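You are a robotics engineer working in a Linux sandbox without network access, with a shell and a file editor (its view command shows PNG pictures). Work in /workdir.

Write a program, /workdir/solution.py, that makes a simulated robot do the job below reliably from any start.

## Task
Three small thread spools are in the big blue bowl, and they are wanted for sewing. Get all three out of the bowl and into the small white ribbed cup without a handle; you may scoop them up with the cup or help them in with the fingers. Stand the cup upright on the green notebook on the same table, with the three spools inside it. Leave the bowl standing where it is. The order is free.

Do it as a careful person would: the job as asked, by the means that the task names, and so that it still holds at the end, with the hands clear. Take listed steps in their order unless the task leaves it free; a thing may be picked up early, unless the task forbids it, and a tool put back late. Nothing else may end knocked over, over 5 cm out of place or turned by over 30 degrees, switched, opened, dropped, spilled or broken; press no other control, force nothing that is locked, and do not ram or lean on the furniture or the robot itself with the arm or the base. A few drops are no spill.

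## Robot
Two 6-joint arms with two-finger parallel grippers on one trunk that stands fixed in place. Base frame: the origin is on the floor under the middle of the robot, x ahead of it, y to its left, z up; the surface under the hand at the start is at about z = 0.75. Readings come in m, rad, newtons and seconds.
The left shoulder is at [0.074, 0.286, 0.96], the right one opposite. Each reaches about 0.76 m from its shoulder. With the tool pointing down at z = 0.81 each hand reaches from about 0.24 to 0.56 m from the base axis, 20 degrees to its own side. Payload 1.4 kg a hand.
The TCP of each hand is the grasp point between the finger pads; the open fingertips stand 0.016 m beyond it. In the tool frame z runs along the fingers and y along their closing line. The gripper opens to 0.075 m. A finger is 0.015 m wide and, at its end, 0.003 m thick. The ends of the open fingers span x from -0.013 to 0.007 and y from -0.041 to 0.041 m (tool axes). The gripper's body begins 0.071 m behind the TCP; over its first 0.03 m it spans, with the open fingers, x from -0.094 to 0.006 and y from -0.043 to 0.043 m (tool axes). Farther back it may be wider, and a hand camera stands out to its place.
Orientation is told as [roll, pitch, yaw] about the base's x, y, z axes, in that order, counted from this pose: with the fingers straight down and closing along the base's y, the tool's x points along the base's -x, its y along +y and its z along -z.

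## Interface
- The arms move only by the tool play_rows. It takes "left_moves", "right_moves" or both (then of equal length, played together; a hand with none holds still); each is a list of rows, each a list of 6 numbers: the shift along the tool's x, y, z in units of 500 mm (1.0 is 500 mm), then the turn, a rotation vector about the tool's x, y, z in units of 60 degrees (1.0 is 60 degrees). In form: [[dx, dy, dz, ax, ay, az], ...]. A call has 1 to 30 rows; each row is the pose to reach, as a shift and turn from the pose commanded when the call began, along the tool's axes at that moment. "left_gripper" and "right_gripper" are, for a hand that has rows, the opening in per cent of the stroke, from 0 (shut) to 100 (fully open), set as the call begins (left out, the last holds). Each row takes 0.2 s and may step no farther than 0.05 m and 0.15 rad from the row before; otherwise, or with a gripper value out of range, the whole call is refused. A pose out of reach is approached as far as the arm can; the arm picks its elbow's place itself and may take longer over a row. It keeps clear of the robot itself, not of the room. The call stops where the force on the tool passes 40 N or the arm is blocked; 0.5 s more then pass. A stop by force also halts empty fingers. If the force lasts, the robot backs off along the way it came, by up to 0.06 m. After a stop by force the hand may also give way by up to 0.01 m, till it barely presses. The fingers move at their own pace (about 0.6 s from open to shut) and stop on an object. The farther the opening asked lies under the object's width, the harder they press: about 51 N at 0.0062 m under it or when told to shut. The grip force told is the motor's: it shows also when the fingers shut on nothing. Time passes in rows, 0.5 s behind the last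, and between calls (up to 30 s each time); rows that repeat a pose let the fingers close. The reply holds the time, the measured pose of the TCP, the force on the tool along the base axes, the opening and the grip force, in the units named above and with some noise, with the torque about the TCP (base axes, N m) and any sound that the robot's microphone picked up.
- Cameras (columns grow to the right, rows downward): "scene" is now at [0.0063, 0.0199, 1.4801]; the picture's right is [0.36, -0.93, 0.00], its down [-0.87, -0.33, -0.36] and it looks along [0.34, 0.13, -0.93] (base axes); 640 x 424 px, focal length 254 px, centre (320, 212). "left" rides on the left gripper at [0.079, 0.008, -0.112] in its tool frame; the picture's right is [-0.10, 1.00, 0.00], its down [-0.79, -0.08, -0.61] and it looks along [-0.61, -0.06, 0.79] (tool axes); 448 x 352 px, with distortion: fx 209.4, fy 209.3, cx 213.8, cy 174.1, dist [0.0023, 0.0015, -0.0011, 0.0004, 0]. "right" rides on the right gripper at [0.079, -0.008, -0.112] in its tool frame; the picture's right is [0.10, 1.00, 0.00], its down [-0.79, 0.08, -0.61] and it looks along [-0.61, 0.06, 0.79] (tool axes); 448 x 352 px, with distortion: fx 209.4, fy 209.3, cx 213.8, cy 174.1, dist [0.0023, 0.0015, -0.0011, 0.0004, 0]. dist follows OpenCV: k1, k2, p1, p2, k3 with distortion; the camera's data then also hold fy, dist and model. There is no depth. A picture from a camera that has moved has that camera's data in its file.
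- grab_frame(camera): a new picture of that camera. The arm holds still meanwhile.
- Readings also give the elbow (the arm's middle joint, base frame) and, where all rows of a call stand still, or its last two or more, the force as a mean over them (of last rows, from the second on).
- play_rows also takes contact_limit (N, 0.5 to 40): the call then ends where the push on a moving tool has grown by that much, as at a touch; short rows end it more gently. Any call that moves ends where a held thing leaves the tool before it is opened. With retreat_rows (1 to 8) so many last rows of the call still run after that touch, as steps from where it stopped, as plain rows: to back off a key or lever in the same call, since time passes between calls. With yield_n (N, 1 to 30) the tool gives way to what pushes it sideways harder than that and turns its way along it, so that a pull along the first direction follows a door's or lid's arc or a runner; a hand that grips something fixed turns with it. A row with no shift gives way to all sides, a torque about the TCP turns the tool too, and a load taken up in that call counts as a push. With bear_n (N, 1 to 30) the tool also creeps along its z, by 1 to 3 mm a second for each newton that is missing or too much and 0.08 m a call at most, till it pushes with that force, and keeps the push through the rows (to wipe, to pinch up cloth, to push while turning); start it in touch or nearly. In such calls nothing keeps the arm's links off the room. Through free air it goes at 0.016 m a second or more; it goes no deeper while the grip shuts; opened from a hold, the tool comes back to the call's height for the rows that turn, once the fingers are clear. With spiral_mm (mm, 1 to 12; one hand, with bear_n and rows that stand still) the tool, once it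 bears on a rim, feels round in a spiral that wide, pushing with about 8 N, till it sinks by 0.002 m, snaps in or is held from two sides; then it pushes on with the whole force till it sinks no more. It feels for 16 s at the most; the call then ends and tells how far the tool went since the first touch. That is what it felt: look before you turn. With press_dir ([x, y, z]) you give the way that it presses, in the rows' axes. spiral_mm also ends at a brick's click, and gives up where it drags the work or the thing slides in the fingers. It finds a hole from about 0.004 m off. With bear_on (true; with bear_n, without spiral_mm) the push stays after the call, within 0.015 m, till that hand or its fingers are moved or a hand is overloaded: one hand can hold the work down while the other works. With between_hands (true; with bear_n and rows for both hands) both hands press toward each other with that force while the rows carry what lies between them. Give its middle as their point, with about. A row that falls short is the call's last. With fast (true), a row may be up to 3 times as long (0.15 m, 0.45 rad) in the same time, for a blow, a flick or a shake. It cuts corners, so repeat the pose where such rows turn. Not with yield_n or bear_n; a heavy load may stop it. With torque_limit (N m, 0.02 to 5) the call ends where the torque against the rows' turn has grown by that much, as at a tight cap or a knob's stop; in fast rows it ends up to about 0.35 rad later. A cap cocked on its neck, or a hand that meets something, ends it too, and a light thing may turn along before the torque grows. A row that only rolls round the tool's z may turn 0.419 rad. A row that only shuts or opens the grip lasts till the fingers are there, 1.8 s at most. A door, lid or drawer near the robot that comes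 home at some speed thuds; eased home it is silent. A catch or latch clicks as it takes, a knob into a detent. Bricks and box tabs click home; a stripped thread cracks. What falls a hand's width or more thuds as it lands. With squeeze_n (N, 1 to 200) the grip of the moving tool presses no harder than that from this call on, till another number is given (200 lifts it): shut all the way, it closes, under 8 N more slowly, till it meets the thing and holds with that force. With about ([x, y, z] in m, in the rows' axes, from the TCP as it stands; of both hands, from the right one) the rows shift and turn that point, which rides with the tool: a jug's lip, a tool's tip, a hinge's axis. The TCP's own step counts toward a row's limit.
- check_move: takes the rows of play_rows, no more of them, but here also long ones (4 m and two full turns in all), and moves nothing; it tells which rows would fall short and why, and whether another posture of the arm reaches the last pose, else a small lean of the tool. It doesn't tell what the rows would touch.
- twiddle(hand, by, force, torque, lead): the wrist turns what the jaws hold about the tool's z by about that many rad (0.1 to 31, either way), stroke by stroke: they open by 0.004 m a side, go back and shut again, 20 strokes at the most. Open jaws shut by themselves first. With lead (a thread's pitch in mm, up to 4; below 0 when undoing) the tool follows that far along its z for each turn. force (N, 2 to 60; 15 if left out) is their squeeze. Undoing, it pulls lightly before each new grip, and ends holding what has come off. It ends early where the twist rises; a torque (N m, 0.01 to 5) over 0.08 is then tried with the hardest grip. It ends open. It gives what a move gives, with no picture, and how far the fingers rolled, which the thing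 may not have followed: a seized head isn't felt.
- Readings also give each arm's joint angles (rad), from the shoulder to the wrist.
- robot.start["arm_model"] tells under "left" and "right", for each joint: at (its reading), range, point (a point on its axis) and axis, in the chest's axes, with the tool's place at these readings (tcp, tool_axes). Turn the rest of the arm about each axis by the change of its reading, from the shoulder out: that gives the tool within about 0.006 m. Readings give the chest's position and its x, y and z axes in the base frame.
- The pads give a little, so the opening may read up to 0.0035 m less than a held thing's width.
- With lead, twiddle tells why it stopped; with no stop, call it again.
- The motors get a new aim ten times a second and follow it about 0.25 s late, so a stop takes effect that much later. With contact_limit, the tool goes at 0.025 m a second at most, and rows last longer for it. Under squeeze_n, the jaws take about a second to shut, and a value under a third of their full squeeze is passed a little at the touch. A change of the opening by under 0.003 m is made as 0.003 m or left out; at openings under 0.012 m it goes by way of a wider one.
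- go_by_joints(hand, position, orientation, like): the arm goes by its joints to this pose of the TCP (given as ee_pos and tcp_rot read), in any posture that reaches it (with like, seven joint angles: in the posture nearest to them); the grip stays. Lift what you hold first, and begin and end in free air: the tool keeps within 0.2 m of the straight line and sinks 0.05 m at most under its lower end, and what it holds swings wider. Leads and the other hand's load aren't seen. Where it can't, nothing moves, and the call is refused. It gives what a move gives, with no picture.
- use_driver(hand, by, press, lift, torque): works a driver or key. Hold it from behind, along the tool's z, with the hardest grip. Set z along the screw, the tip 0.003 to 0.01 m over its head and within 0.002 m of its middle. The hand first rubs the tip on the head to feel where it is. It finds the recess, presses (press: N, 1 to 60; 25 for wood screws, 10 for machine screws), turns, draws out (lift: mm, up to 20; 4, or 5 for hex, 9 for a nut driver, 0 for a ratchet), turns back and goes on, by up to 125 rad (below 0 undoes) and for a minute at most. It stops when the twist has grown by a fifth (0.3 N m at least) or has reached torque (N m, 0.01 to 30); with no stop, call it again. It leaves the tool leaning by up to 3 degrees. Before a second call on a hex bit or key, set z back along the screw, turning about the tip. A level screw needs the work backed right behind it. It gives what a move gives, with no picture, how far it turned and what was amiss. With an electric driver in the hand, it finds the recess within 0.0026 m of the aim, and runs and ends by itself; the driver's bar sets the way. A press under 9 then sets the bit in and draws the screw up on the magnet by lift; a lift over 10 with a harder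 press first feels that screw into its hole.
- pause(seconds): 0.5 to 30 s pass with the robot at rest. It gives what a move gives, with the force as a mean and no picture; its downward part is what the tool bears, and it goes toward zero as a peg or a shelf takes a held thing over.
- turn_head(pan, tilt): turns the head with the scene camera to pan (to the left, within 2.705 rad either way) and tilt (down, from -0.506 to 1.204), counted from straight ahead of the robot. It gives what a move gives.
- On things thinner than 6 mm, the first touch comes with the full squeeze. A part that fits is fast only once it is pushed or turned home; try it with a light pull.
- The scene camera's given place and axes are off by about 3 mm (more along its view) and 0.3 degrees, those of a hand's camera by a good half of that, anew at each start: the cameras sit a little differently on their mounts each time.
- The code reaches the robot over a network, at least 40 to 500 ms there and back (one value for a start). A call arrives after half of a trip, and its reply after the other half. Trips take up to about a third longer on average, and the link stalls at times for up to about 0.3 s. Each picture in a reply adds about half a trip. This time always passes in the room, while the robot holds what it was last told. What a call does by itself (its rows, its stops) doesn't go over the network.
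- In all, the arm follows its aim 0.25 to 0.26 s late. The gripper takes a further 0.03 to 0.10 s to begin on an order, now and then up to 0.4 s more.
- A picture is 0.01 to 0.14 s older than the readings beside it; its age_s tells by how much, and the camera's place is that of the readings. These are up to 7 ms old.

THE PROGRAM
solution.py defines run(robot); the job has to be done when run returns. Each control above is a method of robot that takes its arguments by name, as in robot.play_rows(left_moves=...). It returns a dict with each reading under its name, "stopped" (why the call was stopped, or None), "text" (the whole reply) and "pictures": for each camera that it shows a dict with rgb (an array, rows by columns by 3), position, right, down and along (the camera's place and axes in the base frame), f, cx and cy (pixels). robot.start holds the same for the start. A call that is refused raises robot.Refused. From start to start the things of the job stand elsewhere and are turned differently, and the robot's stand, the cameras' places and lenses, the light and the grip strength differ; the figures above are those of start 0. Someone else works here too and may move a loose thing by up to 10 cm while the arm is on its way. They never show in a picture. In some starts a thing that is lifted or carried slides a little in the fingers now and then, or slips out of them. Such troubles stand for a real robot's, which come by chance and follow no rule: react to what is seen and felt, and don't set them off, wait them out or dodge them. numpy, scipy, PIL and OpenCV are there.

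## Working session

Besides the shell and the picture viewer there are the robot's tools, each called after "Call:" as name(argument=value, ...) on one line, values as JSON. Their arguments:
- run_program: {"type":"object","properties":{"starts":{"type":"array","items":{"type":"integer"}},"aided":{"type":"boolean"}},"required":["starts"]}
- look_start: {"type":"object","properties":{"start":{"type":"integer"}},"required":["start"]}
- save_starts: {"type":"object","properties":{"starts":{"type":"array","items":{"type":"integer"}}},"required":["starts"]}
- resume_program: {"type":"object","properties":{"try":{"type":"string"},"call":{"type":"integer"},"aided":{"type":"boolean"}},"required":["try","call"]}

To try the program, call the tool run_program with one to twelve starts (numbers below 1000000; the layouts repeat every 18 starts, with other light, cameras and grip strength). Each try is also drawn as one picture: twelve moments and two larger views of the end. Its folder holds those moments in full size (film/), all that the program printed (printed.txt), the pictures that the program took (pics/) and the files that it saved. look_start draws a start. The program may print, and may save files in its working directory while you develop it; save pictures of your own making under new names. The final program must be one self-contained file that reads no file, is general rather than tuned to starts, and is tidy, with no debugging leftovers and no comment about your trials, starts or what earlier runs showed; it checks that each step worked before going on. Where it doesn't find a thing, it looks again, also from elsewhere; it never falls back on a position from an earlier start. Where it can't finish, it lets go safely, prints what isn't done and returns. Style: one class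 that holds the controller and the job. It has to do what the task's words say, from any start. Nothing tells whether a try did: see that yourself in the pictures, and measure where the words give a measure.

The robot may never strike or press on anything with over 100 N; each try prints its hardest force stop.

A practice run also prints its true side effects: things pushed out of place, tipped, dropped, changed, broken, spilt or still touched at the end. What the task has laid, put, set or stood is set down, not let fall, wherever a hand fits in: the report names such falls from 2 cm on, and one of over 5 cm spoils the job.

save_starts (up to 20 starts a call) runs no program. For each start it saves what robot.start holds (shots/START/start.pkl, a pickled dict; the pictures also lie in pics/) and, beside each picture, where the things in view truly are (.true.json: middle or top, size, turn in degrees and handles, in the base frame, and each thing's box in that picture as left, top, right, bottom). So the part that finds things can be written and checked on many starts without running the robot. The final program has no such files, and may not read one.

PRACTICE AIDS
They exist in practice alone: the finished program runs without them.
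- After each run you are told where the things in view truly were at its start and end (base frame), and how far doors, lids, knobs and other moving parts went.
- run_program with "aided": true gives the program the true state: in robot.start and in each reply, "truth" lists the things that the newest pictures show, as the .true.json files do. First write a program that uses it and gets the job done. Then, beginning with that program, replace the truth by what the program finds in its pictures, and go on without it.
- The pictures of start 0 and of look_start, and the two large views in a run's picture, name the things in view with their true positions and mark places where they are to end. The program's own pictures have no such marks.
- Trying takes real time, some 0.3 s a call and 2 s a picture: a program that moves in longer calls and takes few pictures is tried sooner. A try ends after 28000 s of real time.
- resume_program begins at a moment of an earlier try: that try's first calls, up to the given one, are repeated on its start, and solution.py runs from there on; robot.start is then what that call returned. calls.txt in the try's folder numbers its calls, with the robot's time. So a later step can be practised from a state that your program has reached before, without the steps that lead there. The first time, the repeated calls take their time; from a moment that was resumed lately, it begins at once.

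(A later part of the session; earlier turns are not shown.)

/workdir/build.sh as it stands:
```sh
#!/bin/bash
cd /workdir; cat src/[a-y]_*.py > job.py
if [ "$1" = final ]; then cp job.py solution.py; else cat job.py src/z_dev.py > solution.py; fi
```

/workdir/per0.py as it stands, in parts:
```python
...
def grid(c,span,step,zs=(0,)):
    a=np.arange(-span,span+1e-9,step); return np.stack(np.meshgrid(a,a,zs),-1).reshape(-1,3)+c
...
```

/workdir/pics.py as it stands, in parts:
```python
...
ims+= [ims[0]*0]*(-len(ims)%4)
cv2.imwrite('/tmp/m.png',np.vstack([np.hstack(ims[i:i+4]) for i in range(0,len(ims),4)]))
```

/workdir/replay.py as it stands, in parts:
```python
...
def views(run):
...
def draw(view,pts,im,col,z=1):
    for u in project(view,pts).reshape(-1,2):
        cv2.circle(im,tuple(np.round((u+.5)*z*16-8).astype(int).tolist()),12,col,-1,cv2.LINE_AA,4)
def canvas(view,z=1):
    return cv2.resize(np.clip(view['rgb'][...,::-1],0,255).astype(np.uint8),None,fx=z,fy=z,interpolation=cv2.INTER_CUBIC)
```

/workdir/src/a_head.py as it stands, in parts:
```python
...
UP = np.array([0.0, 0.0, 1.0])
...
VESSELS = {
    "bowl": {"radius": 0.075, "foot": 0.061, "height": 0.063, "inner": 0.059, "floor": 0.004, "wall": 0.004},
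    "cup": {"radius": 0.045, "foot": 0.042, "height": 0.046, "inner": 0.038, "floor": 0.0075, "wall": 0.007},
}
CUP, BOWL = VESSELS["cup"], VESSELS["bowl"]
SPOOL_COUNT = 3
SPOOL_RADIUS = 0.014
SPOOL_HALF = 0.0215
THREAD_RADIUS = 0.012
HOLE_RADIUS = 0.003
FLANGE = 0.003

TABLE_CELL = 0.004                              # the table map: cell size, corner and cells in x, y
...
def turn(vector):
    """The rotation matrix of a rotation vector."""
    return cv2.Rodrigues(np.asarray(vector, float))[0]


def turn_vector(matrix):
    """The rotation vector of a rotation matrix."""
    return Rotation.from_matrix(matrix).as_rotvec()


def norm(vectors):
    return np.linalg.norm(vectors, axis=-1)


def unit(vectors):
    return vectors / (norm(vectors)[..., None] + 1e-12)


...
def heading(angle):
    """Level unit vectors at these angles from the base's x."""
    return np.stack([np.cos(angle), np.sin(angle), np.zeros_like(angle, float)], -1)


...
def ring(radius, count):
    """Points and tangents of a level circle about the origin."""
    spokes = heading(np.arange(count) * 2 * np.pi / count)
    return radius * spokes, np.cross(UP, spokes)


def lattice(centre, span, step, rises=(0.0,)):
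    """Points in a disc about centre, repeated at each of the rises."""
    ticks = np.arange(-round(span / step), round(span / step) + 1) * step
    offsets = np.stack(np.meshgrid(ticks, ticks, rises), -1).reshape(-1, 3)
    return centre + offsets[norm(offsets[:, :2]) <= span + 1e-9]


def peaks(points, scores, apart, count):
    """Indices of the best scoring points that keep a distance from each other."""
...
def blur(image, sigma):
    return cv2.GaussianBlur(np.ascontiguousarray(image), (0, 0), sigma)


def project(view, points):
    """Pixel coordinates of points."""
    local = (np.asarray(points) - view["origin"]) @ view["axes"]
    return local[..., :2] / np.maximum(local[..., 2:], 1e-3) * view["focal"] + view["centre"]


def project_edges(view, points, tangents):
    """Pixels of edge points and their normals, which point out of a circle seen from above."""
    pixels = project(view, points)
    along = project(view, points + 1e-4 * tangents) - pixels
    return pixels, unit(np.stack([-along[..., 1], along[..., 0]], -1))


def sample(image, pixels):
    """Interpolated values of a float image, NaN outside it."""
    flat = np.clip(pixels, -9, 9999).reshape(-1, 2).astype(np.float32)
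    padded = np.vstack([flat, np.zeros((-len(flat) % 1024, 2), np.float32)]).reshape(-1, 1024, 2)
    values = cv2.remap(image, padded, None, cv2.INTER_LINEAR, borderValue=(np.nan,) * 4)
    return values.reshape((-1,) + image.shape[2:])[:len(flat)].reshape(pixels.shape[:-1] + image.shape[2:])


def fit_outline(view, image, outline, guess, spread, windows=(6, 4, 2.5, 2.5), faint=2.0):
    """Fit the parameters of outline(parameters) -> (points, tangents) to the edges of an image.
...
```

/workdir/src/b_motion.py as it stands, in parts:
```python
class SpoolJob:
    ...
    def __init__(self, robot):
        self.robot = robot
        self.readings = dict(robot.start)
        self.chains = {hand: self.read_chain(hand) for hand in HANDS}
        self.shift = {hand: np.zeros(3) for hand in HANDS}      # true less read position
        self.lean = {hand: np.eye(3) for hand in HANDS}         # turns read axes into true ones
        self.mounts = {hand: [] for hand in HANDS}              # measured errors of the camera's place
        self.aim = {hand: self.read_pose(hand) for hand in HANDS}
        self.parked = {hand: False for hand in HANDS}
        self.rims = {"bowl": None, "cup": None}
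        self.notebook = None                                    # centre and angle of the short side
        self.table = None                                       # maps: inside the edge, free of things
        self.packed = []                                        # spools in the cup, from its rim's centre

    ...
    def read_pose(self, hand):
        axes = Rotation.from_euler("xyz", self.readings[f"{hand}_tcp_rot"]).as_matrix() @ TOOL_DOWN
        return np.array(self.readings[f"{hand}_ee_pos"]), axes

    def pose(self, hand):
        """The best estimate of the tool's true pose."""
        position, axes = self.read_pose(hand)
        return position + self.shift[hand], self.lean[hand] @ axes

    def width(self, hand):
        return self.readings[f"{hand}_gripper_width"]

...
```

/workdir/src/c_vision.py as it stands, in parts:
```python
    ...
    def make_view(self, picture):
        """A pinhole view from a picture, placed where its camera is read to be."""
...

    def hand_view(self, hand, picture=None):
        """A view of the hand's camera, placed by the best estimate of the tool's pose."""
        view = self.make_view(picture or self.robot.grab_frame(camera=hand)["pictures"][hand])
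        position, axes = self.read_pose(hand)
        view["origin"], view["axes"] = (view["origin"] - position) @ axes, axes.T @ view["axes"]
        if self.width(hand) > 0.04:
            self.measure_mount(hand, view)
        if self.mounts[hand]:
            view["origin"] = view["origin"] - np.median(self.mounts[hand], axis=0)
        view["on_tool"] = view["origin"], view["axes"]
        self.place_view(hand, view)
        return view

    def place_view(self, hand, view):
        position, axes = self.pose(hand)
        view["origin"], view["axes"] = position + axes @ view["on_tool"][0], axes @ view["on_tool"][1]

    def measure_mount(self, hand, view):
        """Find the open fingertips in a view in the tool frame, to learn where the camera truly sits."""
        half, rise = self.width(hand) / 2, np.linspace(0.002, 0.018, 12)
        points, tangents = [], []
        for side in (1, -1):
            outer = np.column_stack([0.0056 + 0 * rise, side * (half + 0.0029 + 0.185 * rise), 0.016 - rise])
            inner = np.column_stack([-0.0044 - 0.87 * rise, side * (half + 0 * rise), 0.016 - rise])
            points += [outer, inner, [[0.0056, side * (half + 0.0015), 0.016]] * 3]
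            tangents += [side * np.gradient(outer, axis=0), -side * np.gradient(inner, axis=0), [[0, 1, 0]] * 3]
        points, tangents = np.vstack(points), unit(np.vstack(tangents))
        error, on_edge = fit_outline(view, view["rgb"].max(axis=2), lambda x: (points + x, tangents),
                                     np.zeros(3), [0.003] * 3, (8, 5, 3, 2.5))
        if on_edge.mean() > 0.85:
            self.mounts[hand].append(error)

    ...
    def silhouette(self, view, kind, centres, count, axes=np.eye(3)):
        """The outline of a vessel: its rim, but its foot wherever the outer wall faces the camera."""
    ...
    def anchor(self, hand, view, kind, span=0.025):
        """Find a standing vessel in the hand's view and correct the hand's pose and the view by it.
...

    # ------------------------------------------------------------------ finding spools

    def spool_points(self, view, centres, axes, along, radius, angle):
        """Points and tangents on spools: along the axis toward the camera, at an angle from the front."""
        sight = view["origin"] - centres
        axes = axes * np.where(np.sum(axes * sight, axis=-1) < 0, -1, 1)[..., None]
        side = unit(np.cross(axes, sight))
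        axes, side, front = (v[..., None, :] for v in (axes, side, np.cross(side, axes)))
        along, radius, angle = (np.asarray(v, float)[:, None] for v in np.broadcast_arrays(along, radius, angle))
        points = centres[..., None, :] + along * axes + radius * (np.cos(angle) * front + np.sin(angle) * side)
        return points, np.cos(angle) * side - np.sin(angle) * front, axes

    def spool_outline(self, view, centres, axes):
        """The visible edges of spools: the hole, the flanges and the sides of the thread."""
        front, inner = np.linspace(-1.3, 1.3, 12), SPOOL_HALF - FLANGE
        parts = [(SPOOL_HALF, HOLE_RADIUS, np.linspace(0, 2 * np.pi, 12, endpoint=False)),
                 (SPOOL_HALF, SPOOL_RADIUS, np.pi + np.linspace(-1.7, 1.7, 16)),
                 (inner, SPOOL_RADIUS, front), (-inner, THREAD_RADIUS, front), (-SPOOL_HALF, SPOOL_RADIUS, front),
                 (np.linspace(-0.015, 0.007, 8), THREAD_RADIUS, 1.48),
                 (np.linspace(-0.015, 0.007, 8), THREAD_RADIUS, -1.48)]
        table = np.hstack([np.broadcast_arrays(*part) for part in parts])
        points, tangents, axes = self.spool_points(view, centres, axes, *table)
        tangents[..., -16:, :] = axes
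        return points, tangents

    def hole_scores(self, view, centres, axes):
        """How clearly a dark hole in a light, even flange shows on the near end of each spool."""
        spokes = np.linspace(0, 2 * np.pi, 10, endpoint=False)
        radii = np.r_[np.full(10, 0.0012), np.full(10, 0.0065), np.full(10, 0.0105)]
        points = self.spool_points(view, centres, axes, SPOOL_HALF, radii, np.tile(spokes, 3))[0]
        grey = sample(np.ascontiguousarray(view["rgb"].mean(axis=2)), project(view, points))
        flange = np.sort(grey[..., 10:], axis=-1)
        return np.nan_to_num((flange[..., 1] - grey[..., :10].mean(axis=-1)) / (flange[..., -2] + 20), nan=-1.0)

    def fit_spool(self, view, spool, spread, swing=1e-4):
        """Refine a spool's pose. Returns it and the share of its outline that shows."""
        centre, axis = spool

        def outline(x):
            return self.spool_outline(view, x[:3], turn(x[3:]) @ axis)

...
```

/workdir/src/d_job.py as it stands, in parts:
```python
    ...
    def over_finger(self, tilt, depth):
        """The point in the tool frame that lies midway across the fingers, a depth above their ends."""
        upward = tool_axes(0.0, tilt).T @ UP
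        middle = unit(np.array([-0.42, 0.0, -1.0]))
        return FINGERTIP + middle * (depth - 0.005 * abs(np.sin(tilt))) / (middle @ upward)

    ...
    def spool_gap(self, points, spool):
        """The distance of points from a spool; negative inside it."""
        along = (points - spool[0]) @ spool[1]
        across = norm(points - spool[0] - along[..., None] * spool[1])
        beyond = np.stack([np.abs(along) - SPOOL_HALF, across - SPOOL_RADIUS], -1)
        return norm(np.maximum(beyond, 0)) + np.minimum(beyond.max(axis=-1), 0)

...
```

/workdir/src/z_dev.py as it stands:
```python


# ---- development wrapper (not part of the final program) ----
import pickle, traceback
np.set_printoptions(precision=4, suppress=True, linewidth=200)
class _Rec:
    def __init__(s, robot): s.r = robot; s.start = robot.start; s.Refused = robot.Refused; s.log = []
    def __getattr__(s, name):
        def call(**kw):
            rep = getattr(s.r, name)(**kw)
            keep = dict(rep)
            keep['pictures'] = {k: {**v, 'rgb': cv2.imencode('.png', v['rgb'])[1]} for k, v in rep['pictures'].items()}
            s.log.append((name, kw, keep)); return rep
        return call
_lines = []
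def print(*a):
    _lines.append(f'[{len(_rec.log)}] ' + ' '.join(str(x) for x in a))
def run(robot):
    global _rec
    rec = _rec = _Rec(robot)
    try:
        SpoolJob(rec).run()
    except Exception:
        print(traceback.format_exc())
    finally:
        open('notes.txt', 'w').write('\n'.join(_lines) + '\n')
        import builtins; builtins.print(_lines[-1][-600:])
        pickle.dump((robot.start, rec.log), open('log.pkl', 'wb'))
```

```bash
cd /workdir && python - <<'E'
p='src/a_head.py'; s=open(p).read()
s=s.replace('''THREAD_RADIUS = 0.012
HOLE_RADIUS = 0.003
FLANGE = 0.003
''','''THREAD_RADIUS = 0.0123
HOLE_RADIUS = 0.0029
''')
open(p,'w').write(s)

p='src/c_vision.py'; s=open(p).read()
a=s.index("    def hand_view("); b=s.index("    def measure_mount(")
s=s[:a]+'''    def hand_view(self, hand, picture=None):
        """A view of the hand's camera, placed by the best estimate of the tool's pose."""
        view = self.make_view(picture or self.robot.grab_frame(camera=hand)["pictures"][hand])
        if hand not in self.cameras:
            position, axes = self.read_pose(hand)
            self.cameras[hand] = {"origin": (view["origin"] - position) @ axes, "axes": axes.T @ view["axes"]}
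        if self.width(hand) > 0.04:
            self.measure_mount(hand, {**view, **self.cameras[hand]})
        self.place_view(hand, view)
        return view

    def place_view(self, hand, view):
        (position, axes), camera = self.pose(hand), self.cameras[hand]
        error = np.median(self.mounts[hand], axis=0) if self.mounts[hand] else 0.0
        view["origin"], view["axes"] = position + axes @ (camera["origin"] - error), axes @ camera["axes"]

'''+s[b:]
a=s.index("    # ------------------------------------------------------------------ finding spools")
s=s[:a]+'''    # ------------------------------------------------------------------ finding spools

    def spool_points(self, view, centres, axes, along, radius, angle):
        """Points on spools, given along the axis toward the camera and round it from the front.

        Returns them with their tangents round the axis, and the axes turned toward the camera.
        """
        sight = view["origin"] - centres
        axes = axes * np.where(np.sum(axes * sight, axis=-1) < 0, -1, 1)[..., None]
        side = unit(np.cross(axes, sight))
        frames = np.stack([np.cross(side, axes), side, axes], -2)
        spokes = heading(angle)
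        points = centres[..., None, :] + (radius[:, None] * spokes + along[:, None] * UP) @ frames
        return points, np.cross(UP, spokes) @ frames, axes

    def spool_outline(self, view, centres, axes):
        """The edges of spools: the near end, the hole in it, the thread and the far end."""
        points, tangents, axes = self.spool_points(view, centres, axes, *SPOOL_EDGES)
        tangents[..., -SPOOL_SIDES:, :] = axes[..., None, :]
        return points, tangents

    def spool_scores(self, view, centres, axes, kind=None):
        """How well the picture's edges, and a dark hole in the near end, bear out a spool at each pose."""
        if "edges" not in view:
            across, down = (cv2.Sobel(view["rgb"], -1, *order, scale=0.125) for order in ((1, 0), (0, 1)))
            tensor = [blur(np.mean(product, axis=2), 0.6) for product in (across ** 2, across * down, down ** 2)]
            total = tensor[0] + tensor[2] + 12.0
            view["edges"] = np.dstack([(tensor[0] - tensor[2]) / total, 2 * tensor[1] / total])
            view["grey"] = view["rgb"].mean(axis=2)
        points, tangents = self.spool_outline(view, centres, axes)
        pixels, normals = project_edges(view, points, tangents)
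        doubled = np.stack([normals[..., 0] ** 2 - normals[..., 1] ** 2, 2 * normals.prod(axis=-1)], -1)
        agreement = np.nan_to_num(np.sum(sample(view["edges"], pixels) * doubled, axis=-1))
        facing = np.abs(np.sum(unit(view["origin"] - centres) * axes, axis=-1))
        along, radius, angle = SPOOL_EDGES
        reach = (SPOOL_HALF - along) * (np.sqrt(1 - facing ** 2) / (facing + 1e-6))[..., None]
        shown = (along > 0.017) | (np.hypot(radius * np.cos(angle) + reach, radius * np.sin(angle)) > 0.016)
        if kind is not None:
            rim, sight = self.rims[kind], view["origin"] - points
            crossing = points + sight * np.maximum((rim[2] - points[..., 2:]) / sight[..., 2:], 0)
            shown &= (norm((crossing - rim)[..., :2]) < VESSELS[kind]["radius"] - 0.005) | (points[..., 2] > rim[2])
        edges = np.sum(agreement * shown, axis=-1) / np.sqrt(len(along) * np.maximum(shown.sum(axis=-1), 30))
        grey = sample(view["grey"], project(view, self.spool_points(view, centres, axes, *SPOOL_FACE)[0]))
        flange = np.sort(grey[..., 4:], axis=-1)
        hole = np.nan_to_num((flange[..., 1] - grey[..., :4].mean(axis=-1)) / (flange[..., -2] + 20))
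        self.parts = edges, hole, facing
        return edges + np.clip(hole, -0.15, 0.3) * np.clip(4 * facing - 1.5, 0, 1)

    def fit_spool(self, view, spool, spread, swing):
        """Refine a spool's pose, within a spread of its centre and a swing of its axis."""
        centre, axis = spool

        def outline(x):
            return self.spool_outline(view, x[:3], turn(x[3:]) @ axis)

        x = fit_outline(view, view["rgb"], outline, np.r_[centre, 0, 0, 0], np.r_[spread, swing], (3, 2, 2), 2.5)[0]
        return x[:3], turn(x[3:]) @ axis

    def spool_height(self, axis):
        """How high the centre of a spool with this axis is over what it rests on."""
        return SPOOL_HALF * np.abs(axis[..., 2]) + SPOOL_RADIUS * norm(axis[..., :2])

    def find_spools(self, view, floor, span, leans, kind=None):
        """Spools that rest within a span of a point on a floor, leaning by one of these angles."""
        centres, axes = [], []
        for lean in leans:
            headings = np.arange(0, np.pi * (1 if lean > 1.5 else 2), 0.22 / max(np.sin(lean), 0.03))
            for axis in np.sin(lean) * heading(headings) + np.cos(lean) * UP:
                places = lattice(floor + self.spool_height(axis) * UP, span, 0.002 if lean else 0.001)
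                if kind is not None:
                    foot = places - SPOOL_HALF * axis
                    places = places[norm((foot - floor)[:, :2]) < VESSELS[kind]["inner"] - 0.008]
                centres.append(places)
                axes.append(np.tile(axis, (len(places), 1)))
        scores = np.concatenate([self.spool_scores(view, *poses, kind) for poses in zip(centres, axes)])
        centres, axes, spools = np.vstack(centres), np.vstack(axes), []
        for index in peaks(centres, scores, 0.005, 12):
            upright = axes[index, 2] == 1
            spool = self.fit_spool(view, (centres[index], axes[index]), [0.002, 0.002, 1e-4 if upright else 0.001],
                                   [1e-4 if upright else 0.1] * 3)
            spools.append((float(self.spool_scores(view, *spool, kind)), spool, self.parts))
        kept = []
        for score, spool, parts in sorted(spools, key=lambda pair: -pair[0]):
            core = spool[0] + np.outer([-0.012, 0, 0.012], spool[1])
            if all(self.spool_gap(core, other[1]).min() > 0.005 for other in kept):
                kept.append((score, spool, parts))
        return kept
'''
open(p,'w').write(s)
p='src/a_head.py'; s=open(p).read()
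s=s.replace('''HOLE_RADIUS = 0.0029
''','''HOLE_RADIUS = 0.0029
# Points on a spool, as rows of place along its axis, radius and angle from its front. The edges are
# the hole, the near end, both ends of the thread, the far end and, last, the thread's two sides.
SPOOL_SIDES = 14
SPOOL_EDGES = np.hstack([np.broadcast_arrays(*part) for part in (
    (SPOOL_HALF, HOLE_RADIUS, np.arange(8) * np.pi / 4 + 0.39),
    (0.0208, SPOOL_RADIUS, np.pi + np.linspace(-1.6, 1.6, 12)),
    (0.0173, SPOOL_RADIUS, np.linspace(-1.3, 1.3, 10)),
    (-0.0146, THREAD_RADIUS, np.linspace(-1.2, 1.2, 9)),
    (-0.021, SPOOL_RADIUS, np.linspace(-1.3, 1.3, 9)),
    (np.tile(np.linspace(-0.012, 0.01, 7), 2), THREAD_RADIUS, np.repeat([1.48, -1.48], 7)))])
SPOOL_FACE = np.hstack([np.broadcast_arrays(SPOOL_HALF, radius, np.arange(count) * 2 * np.pi / count)
                        for radius, count in ((0.001, 4), (0.0065, 8), (0.0105, 8))])
''')
open(p,'w').write(s)
p='src/b_motion.py'; s=open(p).read()
s=s.replace('''        self.mounts = {''','''        self.cameras = {}                                       # each hand camera's place in the tool frame
        self.mounts = {''')
open(p,'w').write(s)
E
./build.sh; cat > t_spools.py <<'E'
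import sys,time
from replay import *
def one(run):
    out=[]
    for i,j,h,pic,tr in views(run):
        v=j.hand_view(h,pic)
        k=min([k for k in j.rims if j.rims[k] is not None],key=lambda k:norm((j.rims[k]-j.pose(h)[0])[:2])-VESSELS[k]['radius'])
        ok=j.anchor(h,v,k)
        if not ok or j.width(h)<.045: continue
        V=VESSELS[k]; floor=j.rims[k]+(V['floor']-V['height'])*UP
        S=[t for t in tr if t['name']=='thread spool' and norm((t['centre']-floor)[:2])<V['radius']]
        t0=time.time(); F=j.find_spools(v,floor,V['inner']-.008,(0,1.57) if k=='bowl' else (0,.35,.7,1.05,1.57),k)
        s=f'{run} {i} {k} {time.time()-t0:.1f}s'; used=set(); fals=[]
        for sc,(c,a),parts in F:
            d=[norm(t['centre']-c) for t in S]
            txt=f'{sc:.2f}({parts[0]:.2f},{parts[1]:.2f})t{np.degrees(np.arccos(min(1,abs(a[2])))):.0f}'
            if d and min(d)<.006: n=int(np.argmin(d)); used.add(n); s+=f' | {txt}/{S[n]["tilt"]} e{min(d)*1000:.1f}'
            else: fals.append(txt)
        s+=' MISS'*(len(S)-len(used))+' || F '+' '.join(fals[:1])
        out.append(s)
    return out
if __name__=='__main__':
    from multiprocessing import Pool
    with Pool(2) as P:
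        for o in P.map(one,sys.argv[1:]): print('\n'.join(o))
E
OMP_NUM_THREADS=1 python t_spools.py 005_start{0,1,3,4}
```

```text
005_start0 6 cup 0.6s || F 0.42(0.42,-0.08)t61
005_start0 29 bowl 0.6s | 1.04(0.74,0.38)t0/0 e2.1 | 1.03(0.73,0.46)t0/0 e0.9 | 1.00(0.70,0.43)t0/0 e1.1 || F 0.51(0.35,0.16)t87
005_start0 49 cup 0.5s | 1.03(0.73,0.49)t0/0 e0.9 || F 
005_start0 51 bowl 0.5s | 1.00(0.70,0.32)t0/0 e2.0 | 1.00(0.70,0.44)t0/0 e1.0 || F 0.34(0.29,0.05)t0
005_start0 72 cup 0.5s | 0.90(0.60,0.45)t0/0 e1.7 | 0.79(0.49,0.48)t0/0 e0.7 || F 
005_start0 74 bowl 0.5s | 0.98(0.68,0.37)t0/0 e2.3 || F 0.33(0.33,-0.13)t89
005_start0 98 cup 0.5s | 0.99(0.69,0.58)t0/0 e0.1 | 0.93(0.63,0.43)t0/0 e2.0 MISS || F 
005_start0 101 cup 0.5s | 0.92(0.62,0.45)t0/0 e0.6 MISS MISS || F 0.98(0.68,0.55)t20
005_start0 123 cup 0.6s | 0.94(0.64,0.50)t0/0 e1.1 MISS MISS || F 0.90(0.60,0.60)t21
005_start1 6 cup 0.6s || F 0.40(0.40,-0.05)t41
005_start1 27 bowl 0.6s | 1.12(0.82,0.32)t0/0 e3.0 | 1.04(0.74,0.53)t0/0 e1.4 | 0.87(0.57,0.49)t0/0 e1.6 || F 0.53(0.28,0.37)t89
005_start1 50 cup 0.6s | 1.02(0.72,0.48)t0/0 e0.2 || F 
005_start1 52 bowl 0.5s | 1.14(0.84,0.37)t0/0 e3.0 | 1.06(0.76,0.52)t0/0 e1.5 || F 0.31(0.31,-0.06)t88
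005_start1 73 cup 0.6s | 0.99(0.69,0.52)t0/0 e1.1 | 0.96(0.66,0.42)t0/0 e0.6 || F 
005_start1 75 bowl 0.6s | 1.10(0.80,0.52)t0/0 e1.4 || F 0.26(0.26,-0.04)t88
005_start1 100 cup 0.6s | 0.94(0.64,0.55)t0/0 e1.3 | 0.92(0.62,0.50)t0/0 e1.2 MISS || F 
005_start1 103 cup 0.6s MISS MISS MISS || F 0.90(0.61,0.29)t39
005_start1 123 cup 0.6s | 0.73(0.53,0.20)t0/0 e2.0 | 0.72(0.48,0.23)t20/12 e3.1 MISS || F 
005_start3 6 cup 0.6s || F 0.32(0.32,-0.03)t89
005_start3 28 bowl 0.5s | 1.12(0.82,0.34)t0/0 e3.6 | 1.07(0.77,0.51)t0/0 e2.3 | 0.94(0.64,0.39)t0/0 e1.8 || F 0.52(0.22,0.45)t90
005_start3 48 cup 0.5s | 0.96(0.66,0.45)t0/0 e0.2 || F 
005_start3 50 bowl 0.5s | 1.08(0.82,0.27)t0/0 e3.7 | 1.04(0.74,0.52)t0/0 e2.1 || F 0.34(0.34,0.00)t0
005_start3 72 cup 0.6s | 0.98(0.68,0.41)t0/0 e1.1 | 0.97(0.67,0.40)t0/0 e1.5 || F 
005_start3 74 bowl 0.5s | 1.13(0.83,0.36)t0/0 e2.2 || F 0.28(0.28,-0.15)t90
005_start3 95 cup 0.6s | 0.96(0.66,0.36)t0/0 e1.7 | 0.86(0.56,0.35)t0/0 e1.8 || F 
005_start3 97 bowl 0.5s || F 0.26(0.26,-0.02)t90
005_start3 99 bowl 0.5s || F 0.25(0.25,-0.03)t89
005_start3 102 cup 0.6s MISS MISS || F 0.95(0.65,0.36)t37
005_start3 124 cup 0.6s | 0.82(0.52,0.34)t0/0 e1.0 MISS || F 1.04(0.74,0.50)t22
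005_start4 6 cup 0.5s || F 0.34(0.34,-0.02)t62
005_start4 12 cup 0.5s || F 0.26(0.26,-0.06)t62
005_start4 14 cup 0.5s || F 0.38(0.38,-0.09)t60
005_start4 36 bowl 0.5s | 1.06(0.76,0.48)t0/0 e0.8 | 1.05(0.75,0.57)t0/0 e0.9 | 0.72(0.70,0.02)t0/0 e0.8 || F 0.56(0.35,0.31)t87
005_start4 56 cup 0.5s | 1.01(0.71,0.54)t42/45 e2.8 || F 
005_start4 58 bowl 0.5s | 1.02(0.72,0.56)t0/0 e0.8 | 0.66(0.67,-0.01)t0/0 e0.8 || F 0.32(0.32,-0.22)t88
005_start4 81 cup 0.6s | 0.99(0.69,0.54)t0/0 e0.8 MISS || F 0.81(0.51,0.37)t23
005_start4 83 bowl 0.6s | 0.54(0.62,-0.07)t0/0 e1.0 || F 0.29(0.29,-0.05)t90
005_start4 85 bowl 0.5s | 0.59(0.61,-0.02)t0/0 e0.8 || F 0.33(0.33,-0.01)t90
005_start4 87 bowl 0.5s | 0.62(0.67,-0.05)t0/0 e0.9 || F 0.30(0.30,-0.05)t87
005_start4 90 cup 0.6s | 1.08(0.78,0.39)t0/0 e0.6 | 0.99(0.69,0.32)t0/0 e0.7 || F 
005_start4 113 cup 0.5s | 1.07(0.77,0.39)t0/0 e0.6 | 1.02(0.72,0.32)t0/0 e0.9 || F 
```

```bash
cd /workdir && python - <<'E'
p='src/c_vision.py'; s=open(p).read()
s=s.replace("        self.parts = edges, hole, facing\n","")
s=s.replace("return edges + np.clip(hole, -0.15, 0.3) * np.clip(4 * facing - 1.5, 0, 1)","return edges + np.clip(hole, -0.03, 0.25) * np.clip(4 * facing - 1.5, 0, 1) + 0.1 * np.clip(1.5 - 4 * facing, 0, 1)")
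a=s.index("    def find_spools(")
s=s[:a]+'''    def resting_poses(self, floor, span, leans):
        """Centres and axes of spools that rest within a span of a point on a floor, leaning by these angles."""
        centres, axes = [], []
        for lean in leans:
            headings = np.arange(0, np.pi * (1 if lean == LYING else 2), 0.22 / max(np.sin(lean), 0.03))
            for axis in np.sin(lean) * heading(headings) + np.cos(lean) * UP:
                centres.append(lattice(floor + self.spool_height(axis) * UP, span, 0.002 if lean else 0.001))
                axes.append(np.tile(axis, (len(centres[-1]), 1)))
        return np.vstack(centres), np.vstack(axes)

    def best_spools(self, view, centres, axes, count, kind=None, least=0.55):
        """Up to count spools, apart from each other, that the view shows at some of these poses."""
        scores = np.concatenate([self.spool_scores(view, centres[i:i + 3000], axes[i:i + 3000], kind)
                                 for i in range(0, len(centres), 3000)])
        scores -= 0.12 * (np.abs(axes[:, 2] - 0.5) < 0.49)
        ends = project(view, self.spool_points(view, centres, axes, *SPOOL_FACE[:, :1])[0])[:, 0]
        spools = []
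        while len(spools) < count and scores.max() > least - 0.15:
            best = np.argmax(scores)
            upright = axes[best, 2] == 1
            spool = self.fit_spool(view, (centres[best], axes[best]), [0.002, 0.002, 1e-4 if upright else 0.001],
                                   [1e-4 if upright else 0.1] * 3)
            self.last_score = max(self.spool_scores(view, *spool, kind), scores[best])
            if max(self.spool_scores(view, *spool, kind), scores[best]) < least:
                break
            spools.append(spool)
            self.scores = getattr(self, "scores", []) + [self.last_score]
            cores = centres[:, None] + np.array([-0.012, 0, 0.012])[:, None] * axes[:, None]
            scores[(self.spool_gap(cores, spool).min(axis=1) < 0.006) | (norm(ends - ends[best]) < 10)] = -1
        return spools

    def spools_in(self, view, kind):
        """The spools in a vessel."""
        vessel = VESSELS[kind]
        floor = self.rims[kind] + (vessel["floor"] - vessel["height"]) * UP
        leans = (0, LYING) if kind == "bowl" else (0, 0.35, 0.7, 1.05, LYING)
        centres, axes = self.resting_poses(floor, vessel["inner"] - 0.008, leans)
        inside = norm((centres - SPOOL_HALF * axes - floor)[:, :2]) < vessel["inner"] - 0.006
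        return self.best_spools(view, centres[inside], axes[inside], SPOOL_COUNT, kind)

    def spool_again(self, view, spool, kind=None, span=0.005):
        """A resting spool found anew close to where it was, or None."""
        centres = lattice(spool[0], span, 0.001)
        found = self.best_spools(view, centres, np.tile(spool[1], (len(centres), 1)), 1, kind, 0.45)
        return found[0] if found else None

    def held_spool(self, hand, view, held):
        """The spool between the fingers in the tool frame, allowing that it has slid down or swung."""
        position, axes = self.pose(hand)
        pivot = position + axes @ self.over_finger(0.4, 0.012)
        slides, swings = (grid.ravel() for grid in np.meshgrid(np.arange(-4, 21) * 0.001, np.arange(-12, 13) * 0.05))
        turns = Rotation.from_rotvec(swings[:, None] * axes[:, 1])
        centres = pivot + turns.apply(position + axes @ held[0] - pivot) - slides[:, None] * UP
        lines = turns.apply(axes @ held[1])
        scores = self.spool_scores(view, centres, lines) - 8 * np.abs(slides) - 0.4 * np.abs(swings)
        best = np.argmax(scores)
        self.last_score = scores[best], slides[best], swings[best]
        if scores[best] < 0.3 or (abs(slides[best]) < 0.0025 and abs(swings[best]) < 0.06):
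            return held
        return (centres[best] - position) @ axes, lines[best] @ axes
'''
open(p,'w').write(s)
p='src/a_head.py'; s=open(p).read()
s=s.replace("SPOOL_COUNT = 3\n","SPOOL_COUNT = 3\nLYING = np.pi / 2\n")
open(p,'w').write(s)
s=open('t_spools.py').read()
s=s.replace("F=j.find_spools(v,floor,V['inner']-.008,(0,1.57) if k=='bowl' else (0,.35,.7,1.05,1.57),k)","j.scores=[]; j.last_score=0; F=j.spools_in(v,k)")
s=s.replace("for sc,(c,a),parts in F:","for sc,(c,a) in zip(j.scores,F):").replace("({parts[0]:.2f},{parts[1]:.2f})"," ")
s=s.replace("s+=' MISS'*(len(S)-len(used))+' || F '+' '.join(fals[:1])","s+=' MISS'*(len(S)-len(used))+' FALSE '.join(['']+fals)+(f' rej {j.last_score:.2f}' if j.last_score<.55 and j.last_score else '')")
s=s.replace("        out.append(s)","        if '-a' in sys.argv or 'MISS' in s or 'FALSE' in s or min(j.scores+[1])<.7 or 0.45<j.last_score<.55: out.append(s)").replace("P.map(one,sys.argv[1:])","P.map(one,[a for a in sys.argv[1:] if a[0]!='-'])")
open('t_spools.py','w').write(s)
E
./build.sh; OMP_NUM_THREADS=1 python t_spools.py 005_start{0,1,3,4,5} 004_start1
cat > t_held.py <<'E'
import sys,re
from replay import *
for run in sys.argv[1:]:
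    H={}; held=None; s=''
    for l in open(f'runs/{run}/notes.txt'):
        m=re.match(r'\[(\d+)\] slot.*held (.*)',l)
        if m: H[int(m[1])]=eval(m[2],{'array':np.array})
    for i,j,h,pic,tr in views(run):
        v=j.hand_view(h,pic)
        if .02<j.width(h)<.03:
            held=H[max(k for k in H if k<i)]; j.held_spool(h,v,held); s+=f' | {i} %.2f %.3f %.2f'%j.last_score
    print(run,s)
E
python t_held.py 005_start{0,1,3,4,5}
```

```text
005_start0 98 cup 0.6s | 0.94 t0/0 e0.1 | 0.88 t0/0 e2.0 | 0.61 t0/0 e0.8
005_start0 101 cup 0.6s | 0.89 t0/0 e0.6 | 0.88 t0/0 e0.8 | 0.57 t0/0 e0.8
005_start0 123 cup 0.6s | 0.90 t0/0 e1.1 | 0.85 t0/0 e1.1 | 0.59 t0/0 e0.4
005_start1 50 cup 0.6s | 0.97 t0/0 e0.2 rej 0.46
005_start1 73 cup 0.7s | 0.94 t0/0 e1.1 | 0.92 t0/0 e0.6 rej 0.50
005_start1 100 cup 0.6s | 0.91 t0/0 e1.3 | 0.87 t0/0 e1.2 | 0.61 t0/0 e0.5
005_start1 103 cup 0.6s | 0.84 t0/0 e0.9 MISS MISS rej 0.48
005_start1 123 cup 0.6s | 0.75 t0/0 e2.0 | 0.67 t0/12 e4.1 MISS rej 0.46
005_start3 95 cup 0.6s | 0.91 t0/0 e1.7 | 0.81 t0/0 e1.8 rej 0.46
005_start3 102 cup 0.6s MISS MISS FALSE 0.86 t0 FALSE 0.65 t0 rej 0.52
005_start4 56 cup 0.6s | 0.96 t42/45 e2.8 rej 0.48
005_start4 58 bowl 0.5s | 0.97 t0/0 e0.8 | 0.66 t0/0 e0.8
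005_start4 83 bowl 0.5s | 0.60 t0/0 e1.0 rej 0.42
005_start4 85 bowl 0.5s | 0.59 t0/0 e0.8 rej 0.43
005_start4 87 bowl 0.5s | 0.64 t0/0 e1.0 rej 0.45
005_start4 90 cup 0.6s | 1.03 t0/0 e0.6 | 0.97 t0/0 e0.7 rej 0.47
005_start4 113 cup 0.6s | 1.02 t0/0 e0.6 | 1.00 t0/0 e0.9 rej 0.51
005_start5 6 cup 0.6s rej 0.54
005_start5 73 cup 0.6s | 0.86 t0/0 e0.3 | 0.69 t0/0 e0.5 rej 0.53
005_start5 75 bowl 0.5s | 0.98 t0/0 e0.2 rej 0.47
005_start5 98 cup 0.6s | 0.92 t0/0 e0.3 | 0.83 t0/8 e2.9 | 0.68 t0/0 e1.2
005_start5 123 cup 0.6s | 0.96 t0/0 e0.4 | 0.70 t0/0 e1.2 | 0.70 t0/0 e0.8
004_start1 51 bowl 0.5s | 1.09 t0/0 e3.0 | 0.98 t0/0 e1.4 rej 0.50
004_start1 78 bowl 0.5s | 1.10 t0/0 e3.0 rej 0.55
004_start1 102 cup 0.6s | 0.87 t0/0 e0.5 | 0.76 t0/0 e0.9 | 0.64 t0/0 e0.7
004_start1 105 cup 0.7s | 0.78 t0/0 e0.4 | 0.78 t0/0 e1.2 | 0.70 t0/0 e0.8
005_start0  | 38 0.89 -0.001 -0.05 | 41 0.95 0.000 0.00 | 43 0.88 0.000 0.00 | 60 0.80 -0.001 -0.05 | 63 0.82 -0.001 -0.05 | 66 0.77 -0.001 -0.05 | 86 0.82 0.001 0.00 | 89 0.84 0.001 0.00 | 92 0.80 0.000 -0.05
005_start1  | 38 0.95 0.001 0.00 | 41 0.98 0.000 0.00 | 44 0.97 0.000 0.00 | 61 0.95 -0.001 -0.05 | 64 0.93 -0.001 -0.05 | 67 0.77 -0.001 -0.10 | 88 0.63 -0.001 0.00 | 91 0.64 0.000 0.00 | 94 0.45 -0.004 0.40
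005_start3  | 38 1.00 -0.001 0.00 | 40 0.96 -0.001 0.00 | 43 1.00 -0.001 0.00 | 60 1.04 0.000 0.00 | 63 1.05 0.000 0.00 | 66 1.05 0.000 0.00 | 83 0.55 -0.001 0.00 | 86 0.54 -0.001 0.00 | 89 0.58 -0.001 0.00
005_start4  | 45 0.97 -0.002 0.00 | 48 0.97 -0.002 -0.05 | 50 0.99 -0.002 0.00 | 69 0.81 -0.003 0.00 | 72 0.78 -0.003 0.00 | 75 0.72 -0.003 0.00
005_start5  | 38 0.81 0.000 0.00 | 41 0.87 0.000 0.00 | 44 0.88 0.000 0.00 | 61 0.67 0.000 -0.05 | 64 0.73 0.000 -0.05 | 67 0.72 0.000 -0.10 | 86 0.90 0.000 0.00 | 89 0.96 0.000 0.00 | 92 0.91 -0.001 0.00
```

```bash
cd /workdir && cat > show.py <<'E'
"""python show.py RUN:call ... overlay of rim fit and spools"""
import sys
from replay import *
tiles=[]
for arg in sys.argv[1:]:
    run,n=arg.split(':')
    for i,j,h,pic,tr in views(run):
        v=j.hand_view(h,pic)
        k=min([k for k in j.rims if j.rims[k] is not None],key=lambda k:norm((j.rims[k]-j.pose(h)[0])[:2])-VESSELS[k]['radius'])
        try: ok=j.anchor(h,v,k)
        except RuntimeError as e: ok=e
        if i==int(n):
            z=4 if k=='cup' else 2; im=canvas(v,z); draw(v,j.silhouette(v,k,j.rims[k],60)[0],im,(255,0,255),z); draw(v,j.rims[k]+ring(VESSELS[k]['radius'],60)[0],im,(0,0,255),z)
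            for c,a in j.best_spools(v,*j.resting_poses(j.rims[k]+(VESSELS[k]['floor']-VESSELS[k]['height'])*UP,VESSELS[k]['inner']-.008,(0,.35,.7,1.05,LYING) if k=='cup' else (0,LYING)),3,k,.5): draw(v,j.spool_outline(v,c,a)[0],im,(0,255,0),z)
            u=np.round(project(v,j.rims[k]-.015*UP)*z).astype(int); im=cv2.copyMakeBorder(im,250,250,250,250,0); im=im[u[1]:u[1]+500,u[0]:u[0]+500].copy()
            cv2.putText(im,arg,(3,20),0,.6,(0,0,0),2); tiles.append(im); print(arg,ok,j.shift[h],np.degrees(turn_vector(j.lean[h]))); break
tiles+=[tiles[0]*0]*(-len(tiles)%3)
cv2.imwrite('/tmp/m.png',np.vstack([np.hstack(tiles[i:i+3]) for i in range(0,len(tiles),3)]))
E
python show.py 005_start3:102 005_start1:103 005_start5:6 004_start1:78 005_start1:94 005_start0:101
```

```text
005_start3:102 True [ 0.      0.     -0.0083] [1.2797 0.8019 0.    ]
005_start1:103 True [ 0.002   0.0101 -0.0052] [2.157  1.2743 0.    ]
005_start5:6 True [-0.0003 -0.0006  0.0013] [-1.0986 -0.2838  0.    ]
004_start1:78 True [-0.0018  0.0022  0.0026] [ 0.1554 -1.9936  0.024 ]
005_start1:94 True [-0.0019  0.0026  0.0032] [ 1.8859 -3.9128  0.0097]
005_start0:101 True [-0.0024 -0.0113 -0.0002] [ 0.3034 -4.4131  0.    ]
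```

View /tmp/m.png

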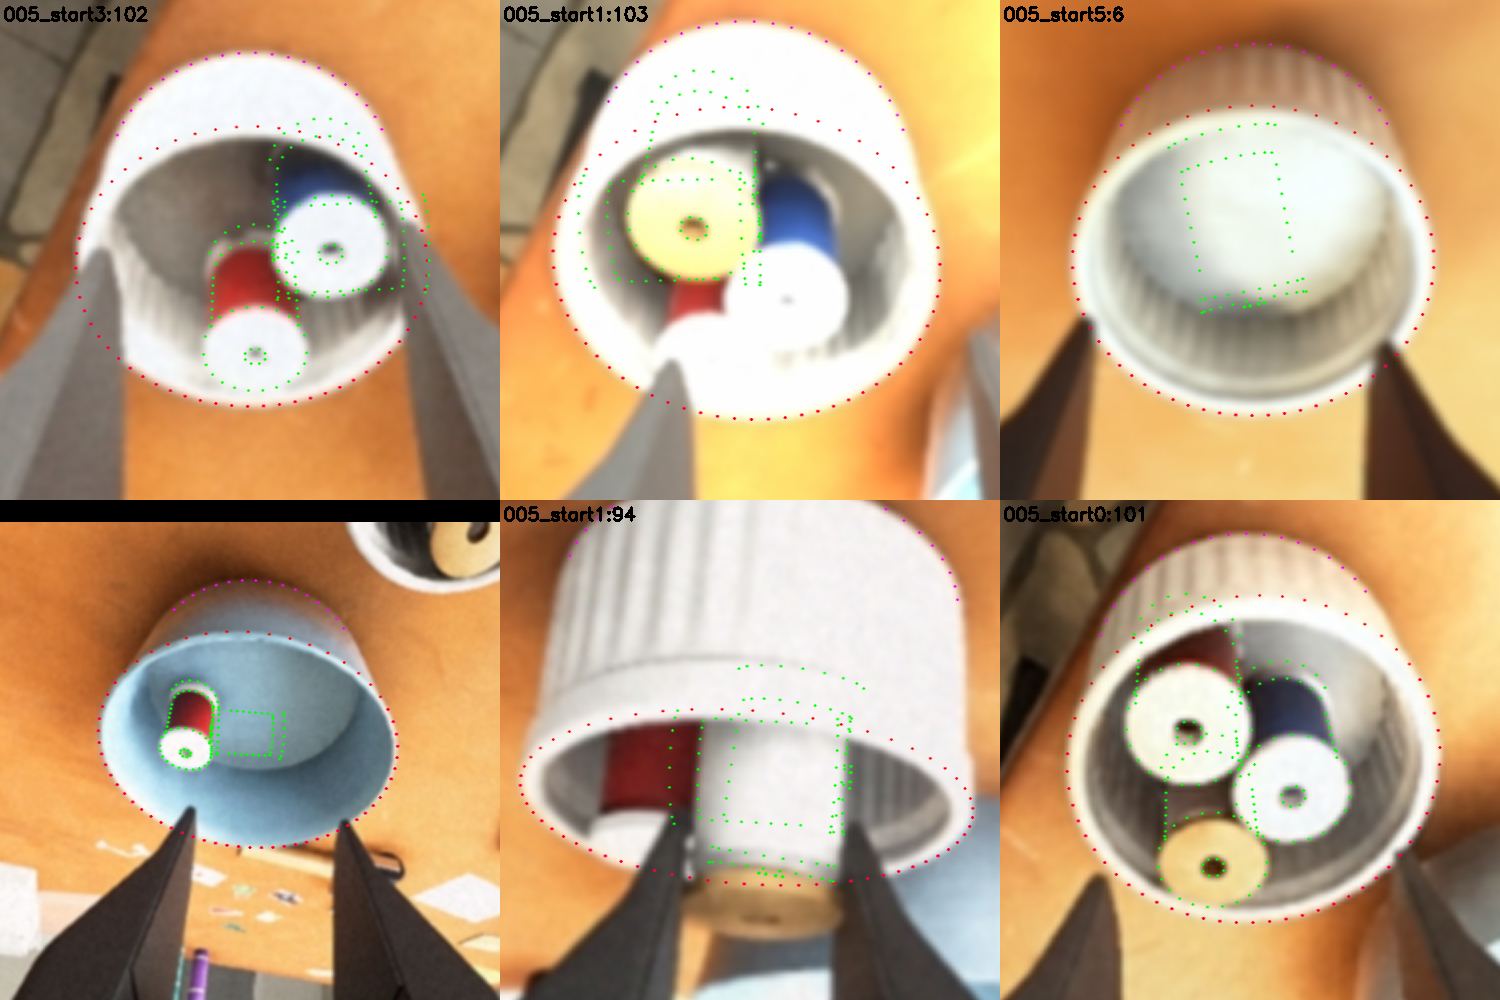

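```bash
cd /workdir && python - <<'E'
p='src/c_vision.py'; s=open(p).read()
a=s.index("    def spool_scores("); b=s.index("    def fit_spool(")
s=s[:a]+'''    def edge_field(self, view):
        """For each pixel: the doubled direction of a sharp edge there, the brightness, and 1 while it is unclaimed."""
        detail = view["rgb"] - blur(view["rgb"], 3.0)
        across, down = (cv2.Sobel(detail, -1, *order, scale=0.125) for order in ((1, 0), (0, 1)))
        xx, xy, yy = (blur(np.mean(product, axis=2), 0.6) for product in (across ** 2, across * down, down ** 2))
        total = xx + yy + EPS
        return np.dstack([(xx - yy) / total, 2 * xy / total, view["rgb"].mean(axis=2), np.ones_like(total)])

    def spool_scores(self, view, field, centres, axes, kind=None):
        """How well the edges, and a dark hole in the near end, bear out a spool at each pose."""
        points, tangents = self.spool_outline(view, centres, axes)
        pixels, normals = project_edges(view, points, tangents)
        values = np.nan_to_num(sample(field, pixels))
        agreement = (values[..., 0] * (normals[..., 0] ** 2 - normals[..., 1] ** 2)
                     + values[..., 1] * 2 * normals[..., 0] * normals[..., 1])
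        facing = np.abs(np.sum(unit(view["origin"] - centres) * axes, axis=-1))
        along, radius, angle = SPOOL_EDGES
        aside = (SPOOL_HALF - along) * (np.sqrt(1 - facing ** 2) / (facing + 1e-6))[..., None]
        shown = (along > 0.017) | (np.hypot(radius * np.cos(angle) + aside, radius * np.sin(angle)) > 0.016)
        shown &= values[..., 3] > 0.5
        shown[..., :8] &= facing[..., None] > 0.25
        if kind is not None:
            rim, sight = self.rims[kind], view["origin"] - points
            crossing = points + sight * np.maximum((rim[2] - points[..., 2:]) / sight[..., 2:], 0)
            shown &= (norm((crossing - rim)[..., :2]) < VESSELS[kind]["radius"] - 0.005) | (points[..., 2] > rim[2])
        edges = np.sum(agreement * shown, axis=-1) / np.sqrt(len(along) * np.maximum(shown.sum(axis=-1), 25))
        face = np.nan_to_num(sample(field, project(view, self.spool_points(view, centres, axes, *SPOOL_FACE)[0])))
        flange = np.sort(face[..., 4:, 2], axis=-1)
        hole = face[..., 0, 3] * (flange[..., 2] - face[..., :4, 2].mean(axis=-1)) / (flange[..., -2] + 20)
        return edges + np.clip(2 * hole, -0.03, 0.2) * np.clip(4 * facing - 1.5, 0, 1)

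'''+s[b:]
a=s.index("    def best_spools("); b=s.index("    def spools_in(")
s=s[:a]+'''    def best_spools(self, view, centres, axes, count, kind=None, least=0.45):
        """Up to count spools, apart from each other, that the view shows at some of these poses."""
        field, spools = self.edge_field(view), []
        while len(spools) < count and len(centres):
            scores = np.concatenate([self.spool_scores(view, field, centres[i:i + 3000], axes[i:i + 3000], kind)
                                     for i in range(0, len(centres), 3000)])
            scores -= 0.12 * (np.abs(axes[:, 2] - 0.5) < 0.49)
            best = np.argmax(scores)
            upright = axes[best, 2] == 1
            spool = self.fit_spool(view, (centres[best], axes[best]), [0.002, 0.002, 1e-4 if upright else 0.001],
                                   [1e-4 if upright else 0.1] * 3)
            self.last_score = max(self.spool_scores(view, field, *spool, kind), scores[best])
            if max(self.spool_scores(view, field, *spool, kind), scores[best]) < least:
                break
            spools.append(spool)
            self.scores = getattr(self, "scores", []) + [self.last_score]
            hull = cv2.convexHull(np.round(project(view, self.spool_outline(view, *spool)[0])).astype(np.int32))
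            claimed = cv2.fillConvexPoly(np.zeros(field.shape[:2], np.uint8), hull, 1)
            field[cv2.dilate(claimed, np.ones((3, 3), np.uint8)) > 0, 3] = 0
            cores = centres[:, None] + np.array([-0.012, 0, 0.012])[:, None] * axes[:, None]
            left = (self.spool_gap(cores, spool).min(axis=1) > 0.007) & (scores > 0.12)
            centres, axes = centres[left], axes[left]
        return spools

'''+s[b:]
s=s.replace("1, kind, 0.45)","1, kind, 0.35)").replace("self.spool_scores(view, centres, lines)","self.spool_scores(view, self.edge_field(view), centres, lines)")
s=s.replace("total = xx + yy + EPS","total = xx + yy + float(__import__('os').environ.get('EPS',6))")
open(p,'w').write(s)
s=open('t_spools.py').read()
s=s.replace("    out=[]\n","    out=[];T=[];X=[]\n").replace("        ok=j.anchor(h,v,k)\n","        r0=j.rims[k].copy(); ok=j.anchor(h,v,k); off=j.rims[k]-r0\n").replace("d=[norm(t['centre']-c) for t in S]","d=[norm(t['centre']+off-c) for t in S]")
s=s.replace("used.add(n);","used.add(n); T.append(sc);").replace("j.last_score<.55 and j.last_score else","j.last_score<.45 and j.last_score else").replace("min(j.scores+[1])<.7 or 0.45<j.last_score<.55","min(j.scores+[1])<.55 or 0.37<j.last_score<.45")
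s=s.replace("    return out\n","    return out+[f'{run} true scores 10%/50% {np.percentile(T,[10,50]).round(2)}']\n")
open('t_spools.py','w').write(s)
E
./build.sh; for e in 3 8; do echo EPS $e; EPS=$e OMP_NUM_THREADS=1 python t_spools.py 005_start{0,1,3,4,5} 004_start1; done
```

```text
EPS 3
005_start0 49 cup 0.6s | 1.01 t0/0 e0.9 rej 0.43
005_start0 true scores 10%/50% [0.71 0.88]
005_start1 50 cup 0.6s | 0.94 t0/0 e0.2 rej 0.43
005_start1 73 cup 0.7s | 0.89 t0/0 e1.1 | 0.81 t0/0 e0.6 rej 0.37
005_start1 103 cup 0.7s | 0.77 t0/0 e1.0 | 0.63 t0/0 e0.5 MISS rej 0.43
005_start1 123 cup 0.6s | 0.79 t0/0 e1.3 | 0.69 t0/12 e3.9 MISS rej 0.40
005_start1 true scores 10%/50% [0.68 0.8 ]
005_start3 95 cup 0.6s | 0.88 t0/0 e1.7 | 0.82 t0/0 e1.8 rej 0.42
005_start3 124 cup 0.6s | 0.82 t0/0 e1.0 MISS FALSE 0.94 t22 rej 0.29
005_start3 true scores 10%/50% [0.79 0.89]
005_start4 81 cup 0.6s | 0.88 t0/0 e0.8 | 0.82 t0/0 e0.2 FALSE 0.46 t0
005_start4 true scores 10%/50% [0.88 0.91]
005_start5 50 cup 0.6s | 1.00 t0/0 e0.6 rej 0.44
005_start5 73 cup 0.6s | 0.78 t0/0 e0.3 | 0.82 t0/0 e0.6 FALSE 0.46 t0
005_start5 true scores 10%/50% [0.78 0.83]
004_start1 true scores 10%/50% [0.73 0.85]
EPS 8
005_start0 49 cup 0.6s | 0.99 t0/0 e0.9 rej 0.40
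005_start0 true scores 10%/50% [0.71 0.86]
005_start1 50 cup 0.6s | 0.92 t0/0 e0.2 rej 0.40
005_start1 103 cup 0.7s | 0.77 t0/0 e1.0 | 0.60 t0/0 e0.5 MISS rej 0.27
005_start1 123 cup 0.8s | 0.77 t0/0 e1.3 | 0.66 t0/12 e3.9 MISS rej 0.37
005_start1 true scores 10%/50% [0.66 0.79]
005_start3 95 cup 0.6s | 0.87 t0/0 e1.7 | 0.79 t0/0 e1.8 rej 0.41
005_start3 124 cup 0.6s | 0.82 t0/0 e1.0 MISS FALSE 0.93 t22 rej 0.26
005_start3 true scores 10%/50% [0.77 0.87]
005_start4 81 cup 0.7s | 0.87 t0/0 e0.8 | 0.80 t0/0 e0.2 rej 0.44
005_start4 true scores 10%/50% [0.87 0.9 ]
005_start5 50 cup 0.6s | 0.98 t0/0 e0.6 rej 0.41
005_start5 73 cup 0.6s | 0.77 t0/0 e0.3 | 0.81 t0/0 e0.6 rej 0.43
005_start5 true scores 10%/50% [0.77 0.82]
004_start1 true scores 10%/50% [0.72 0.85]
```

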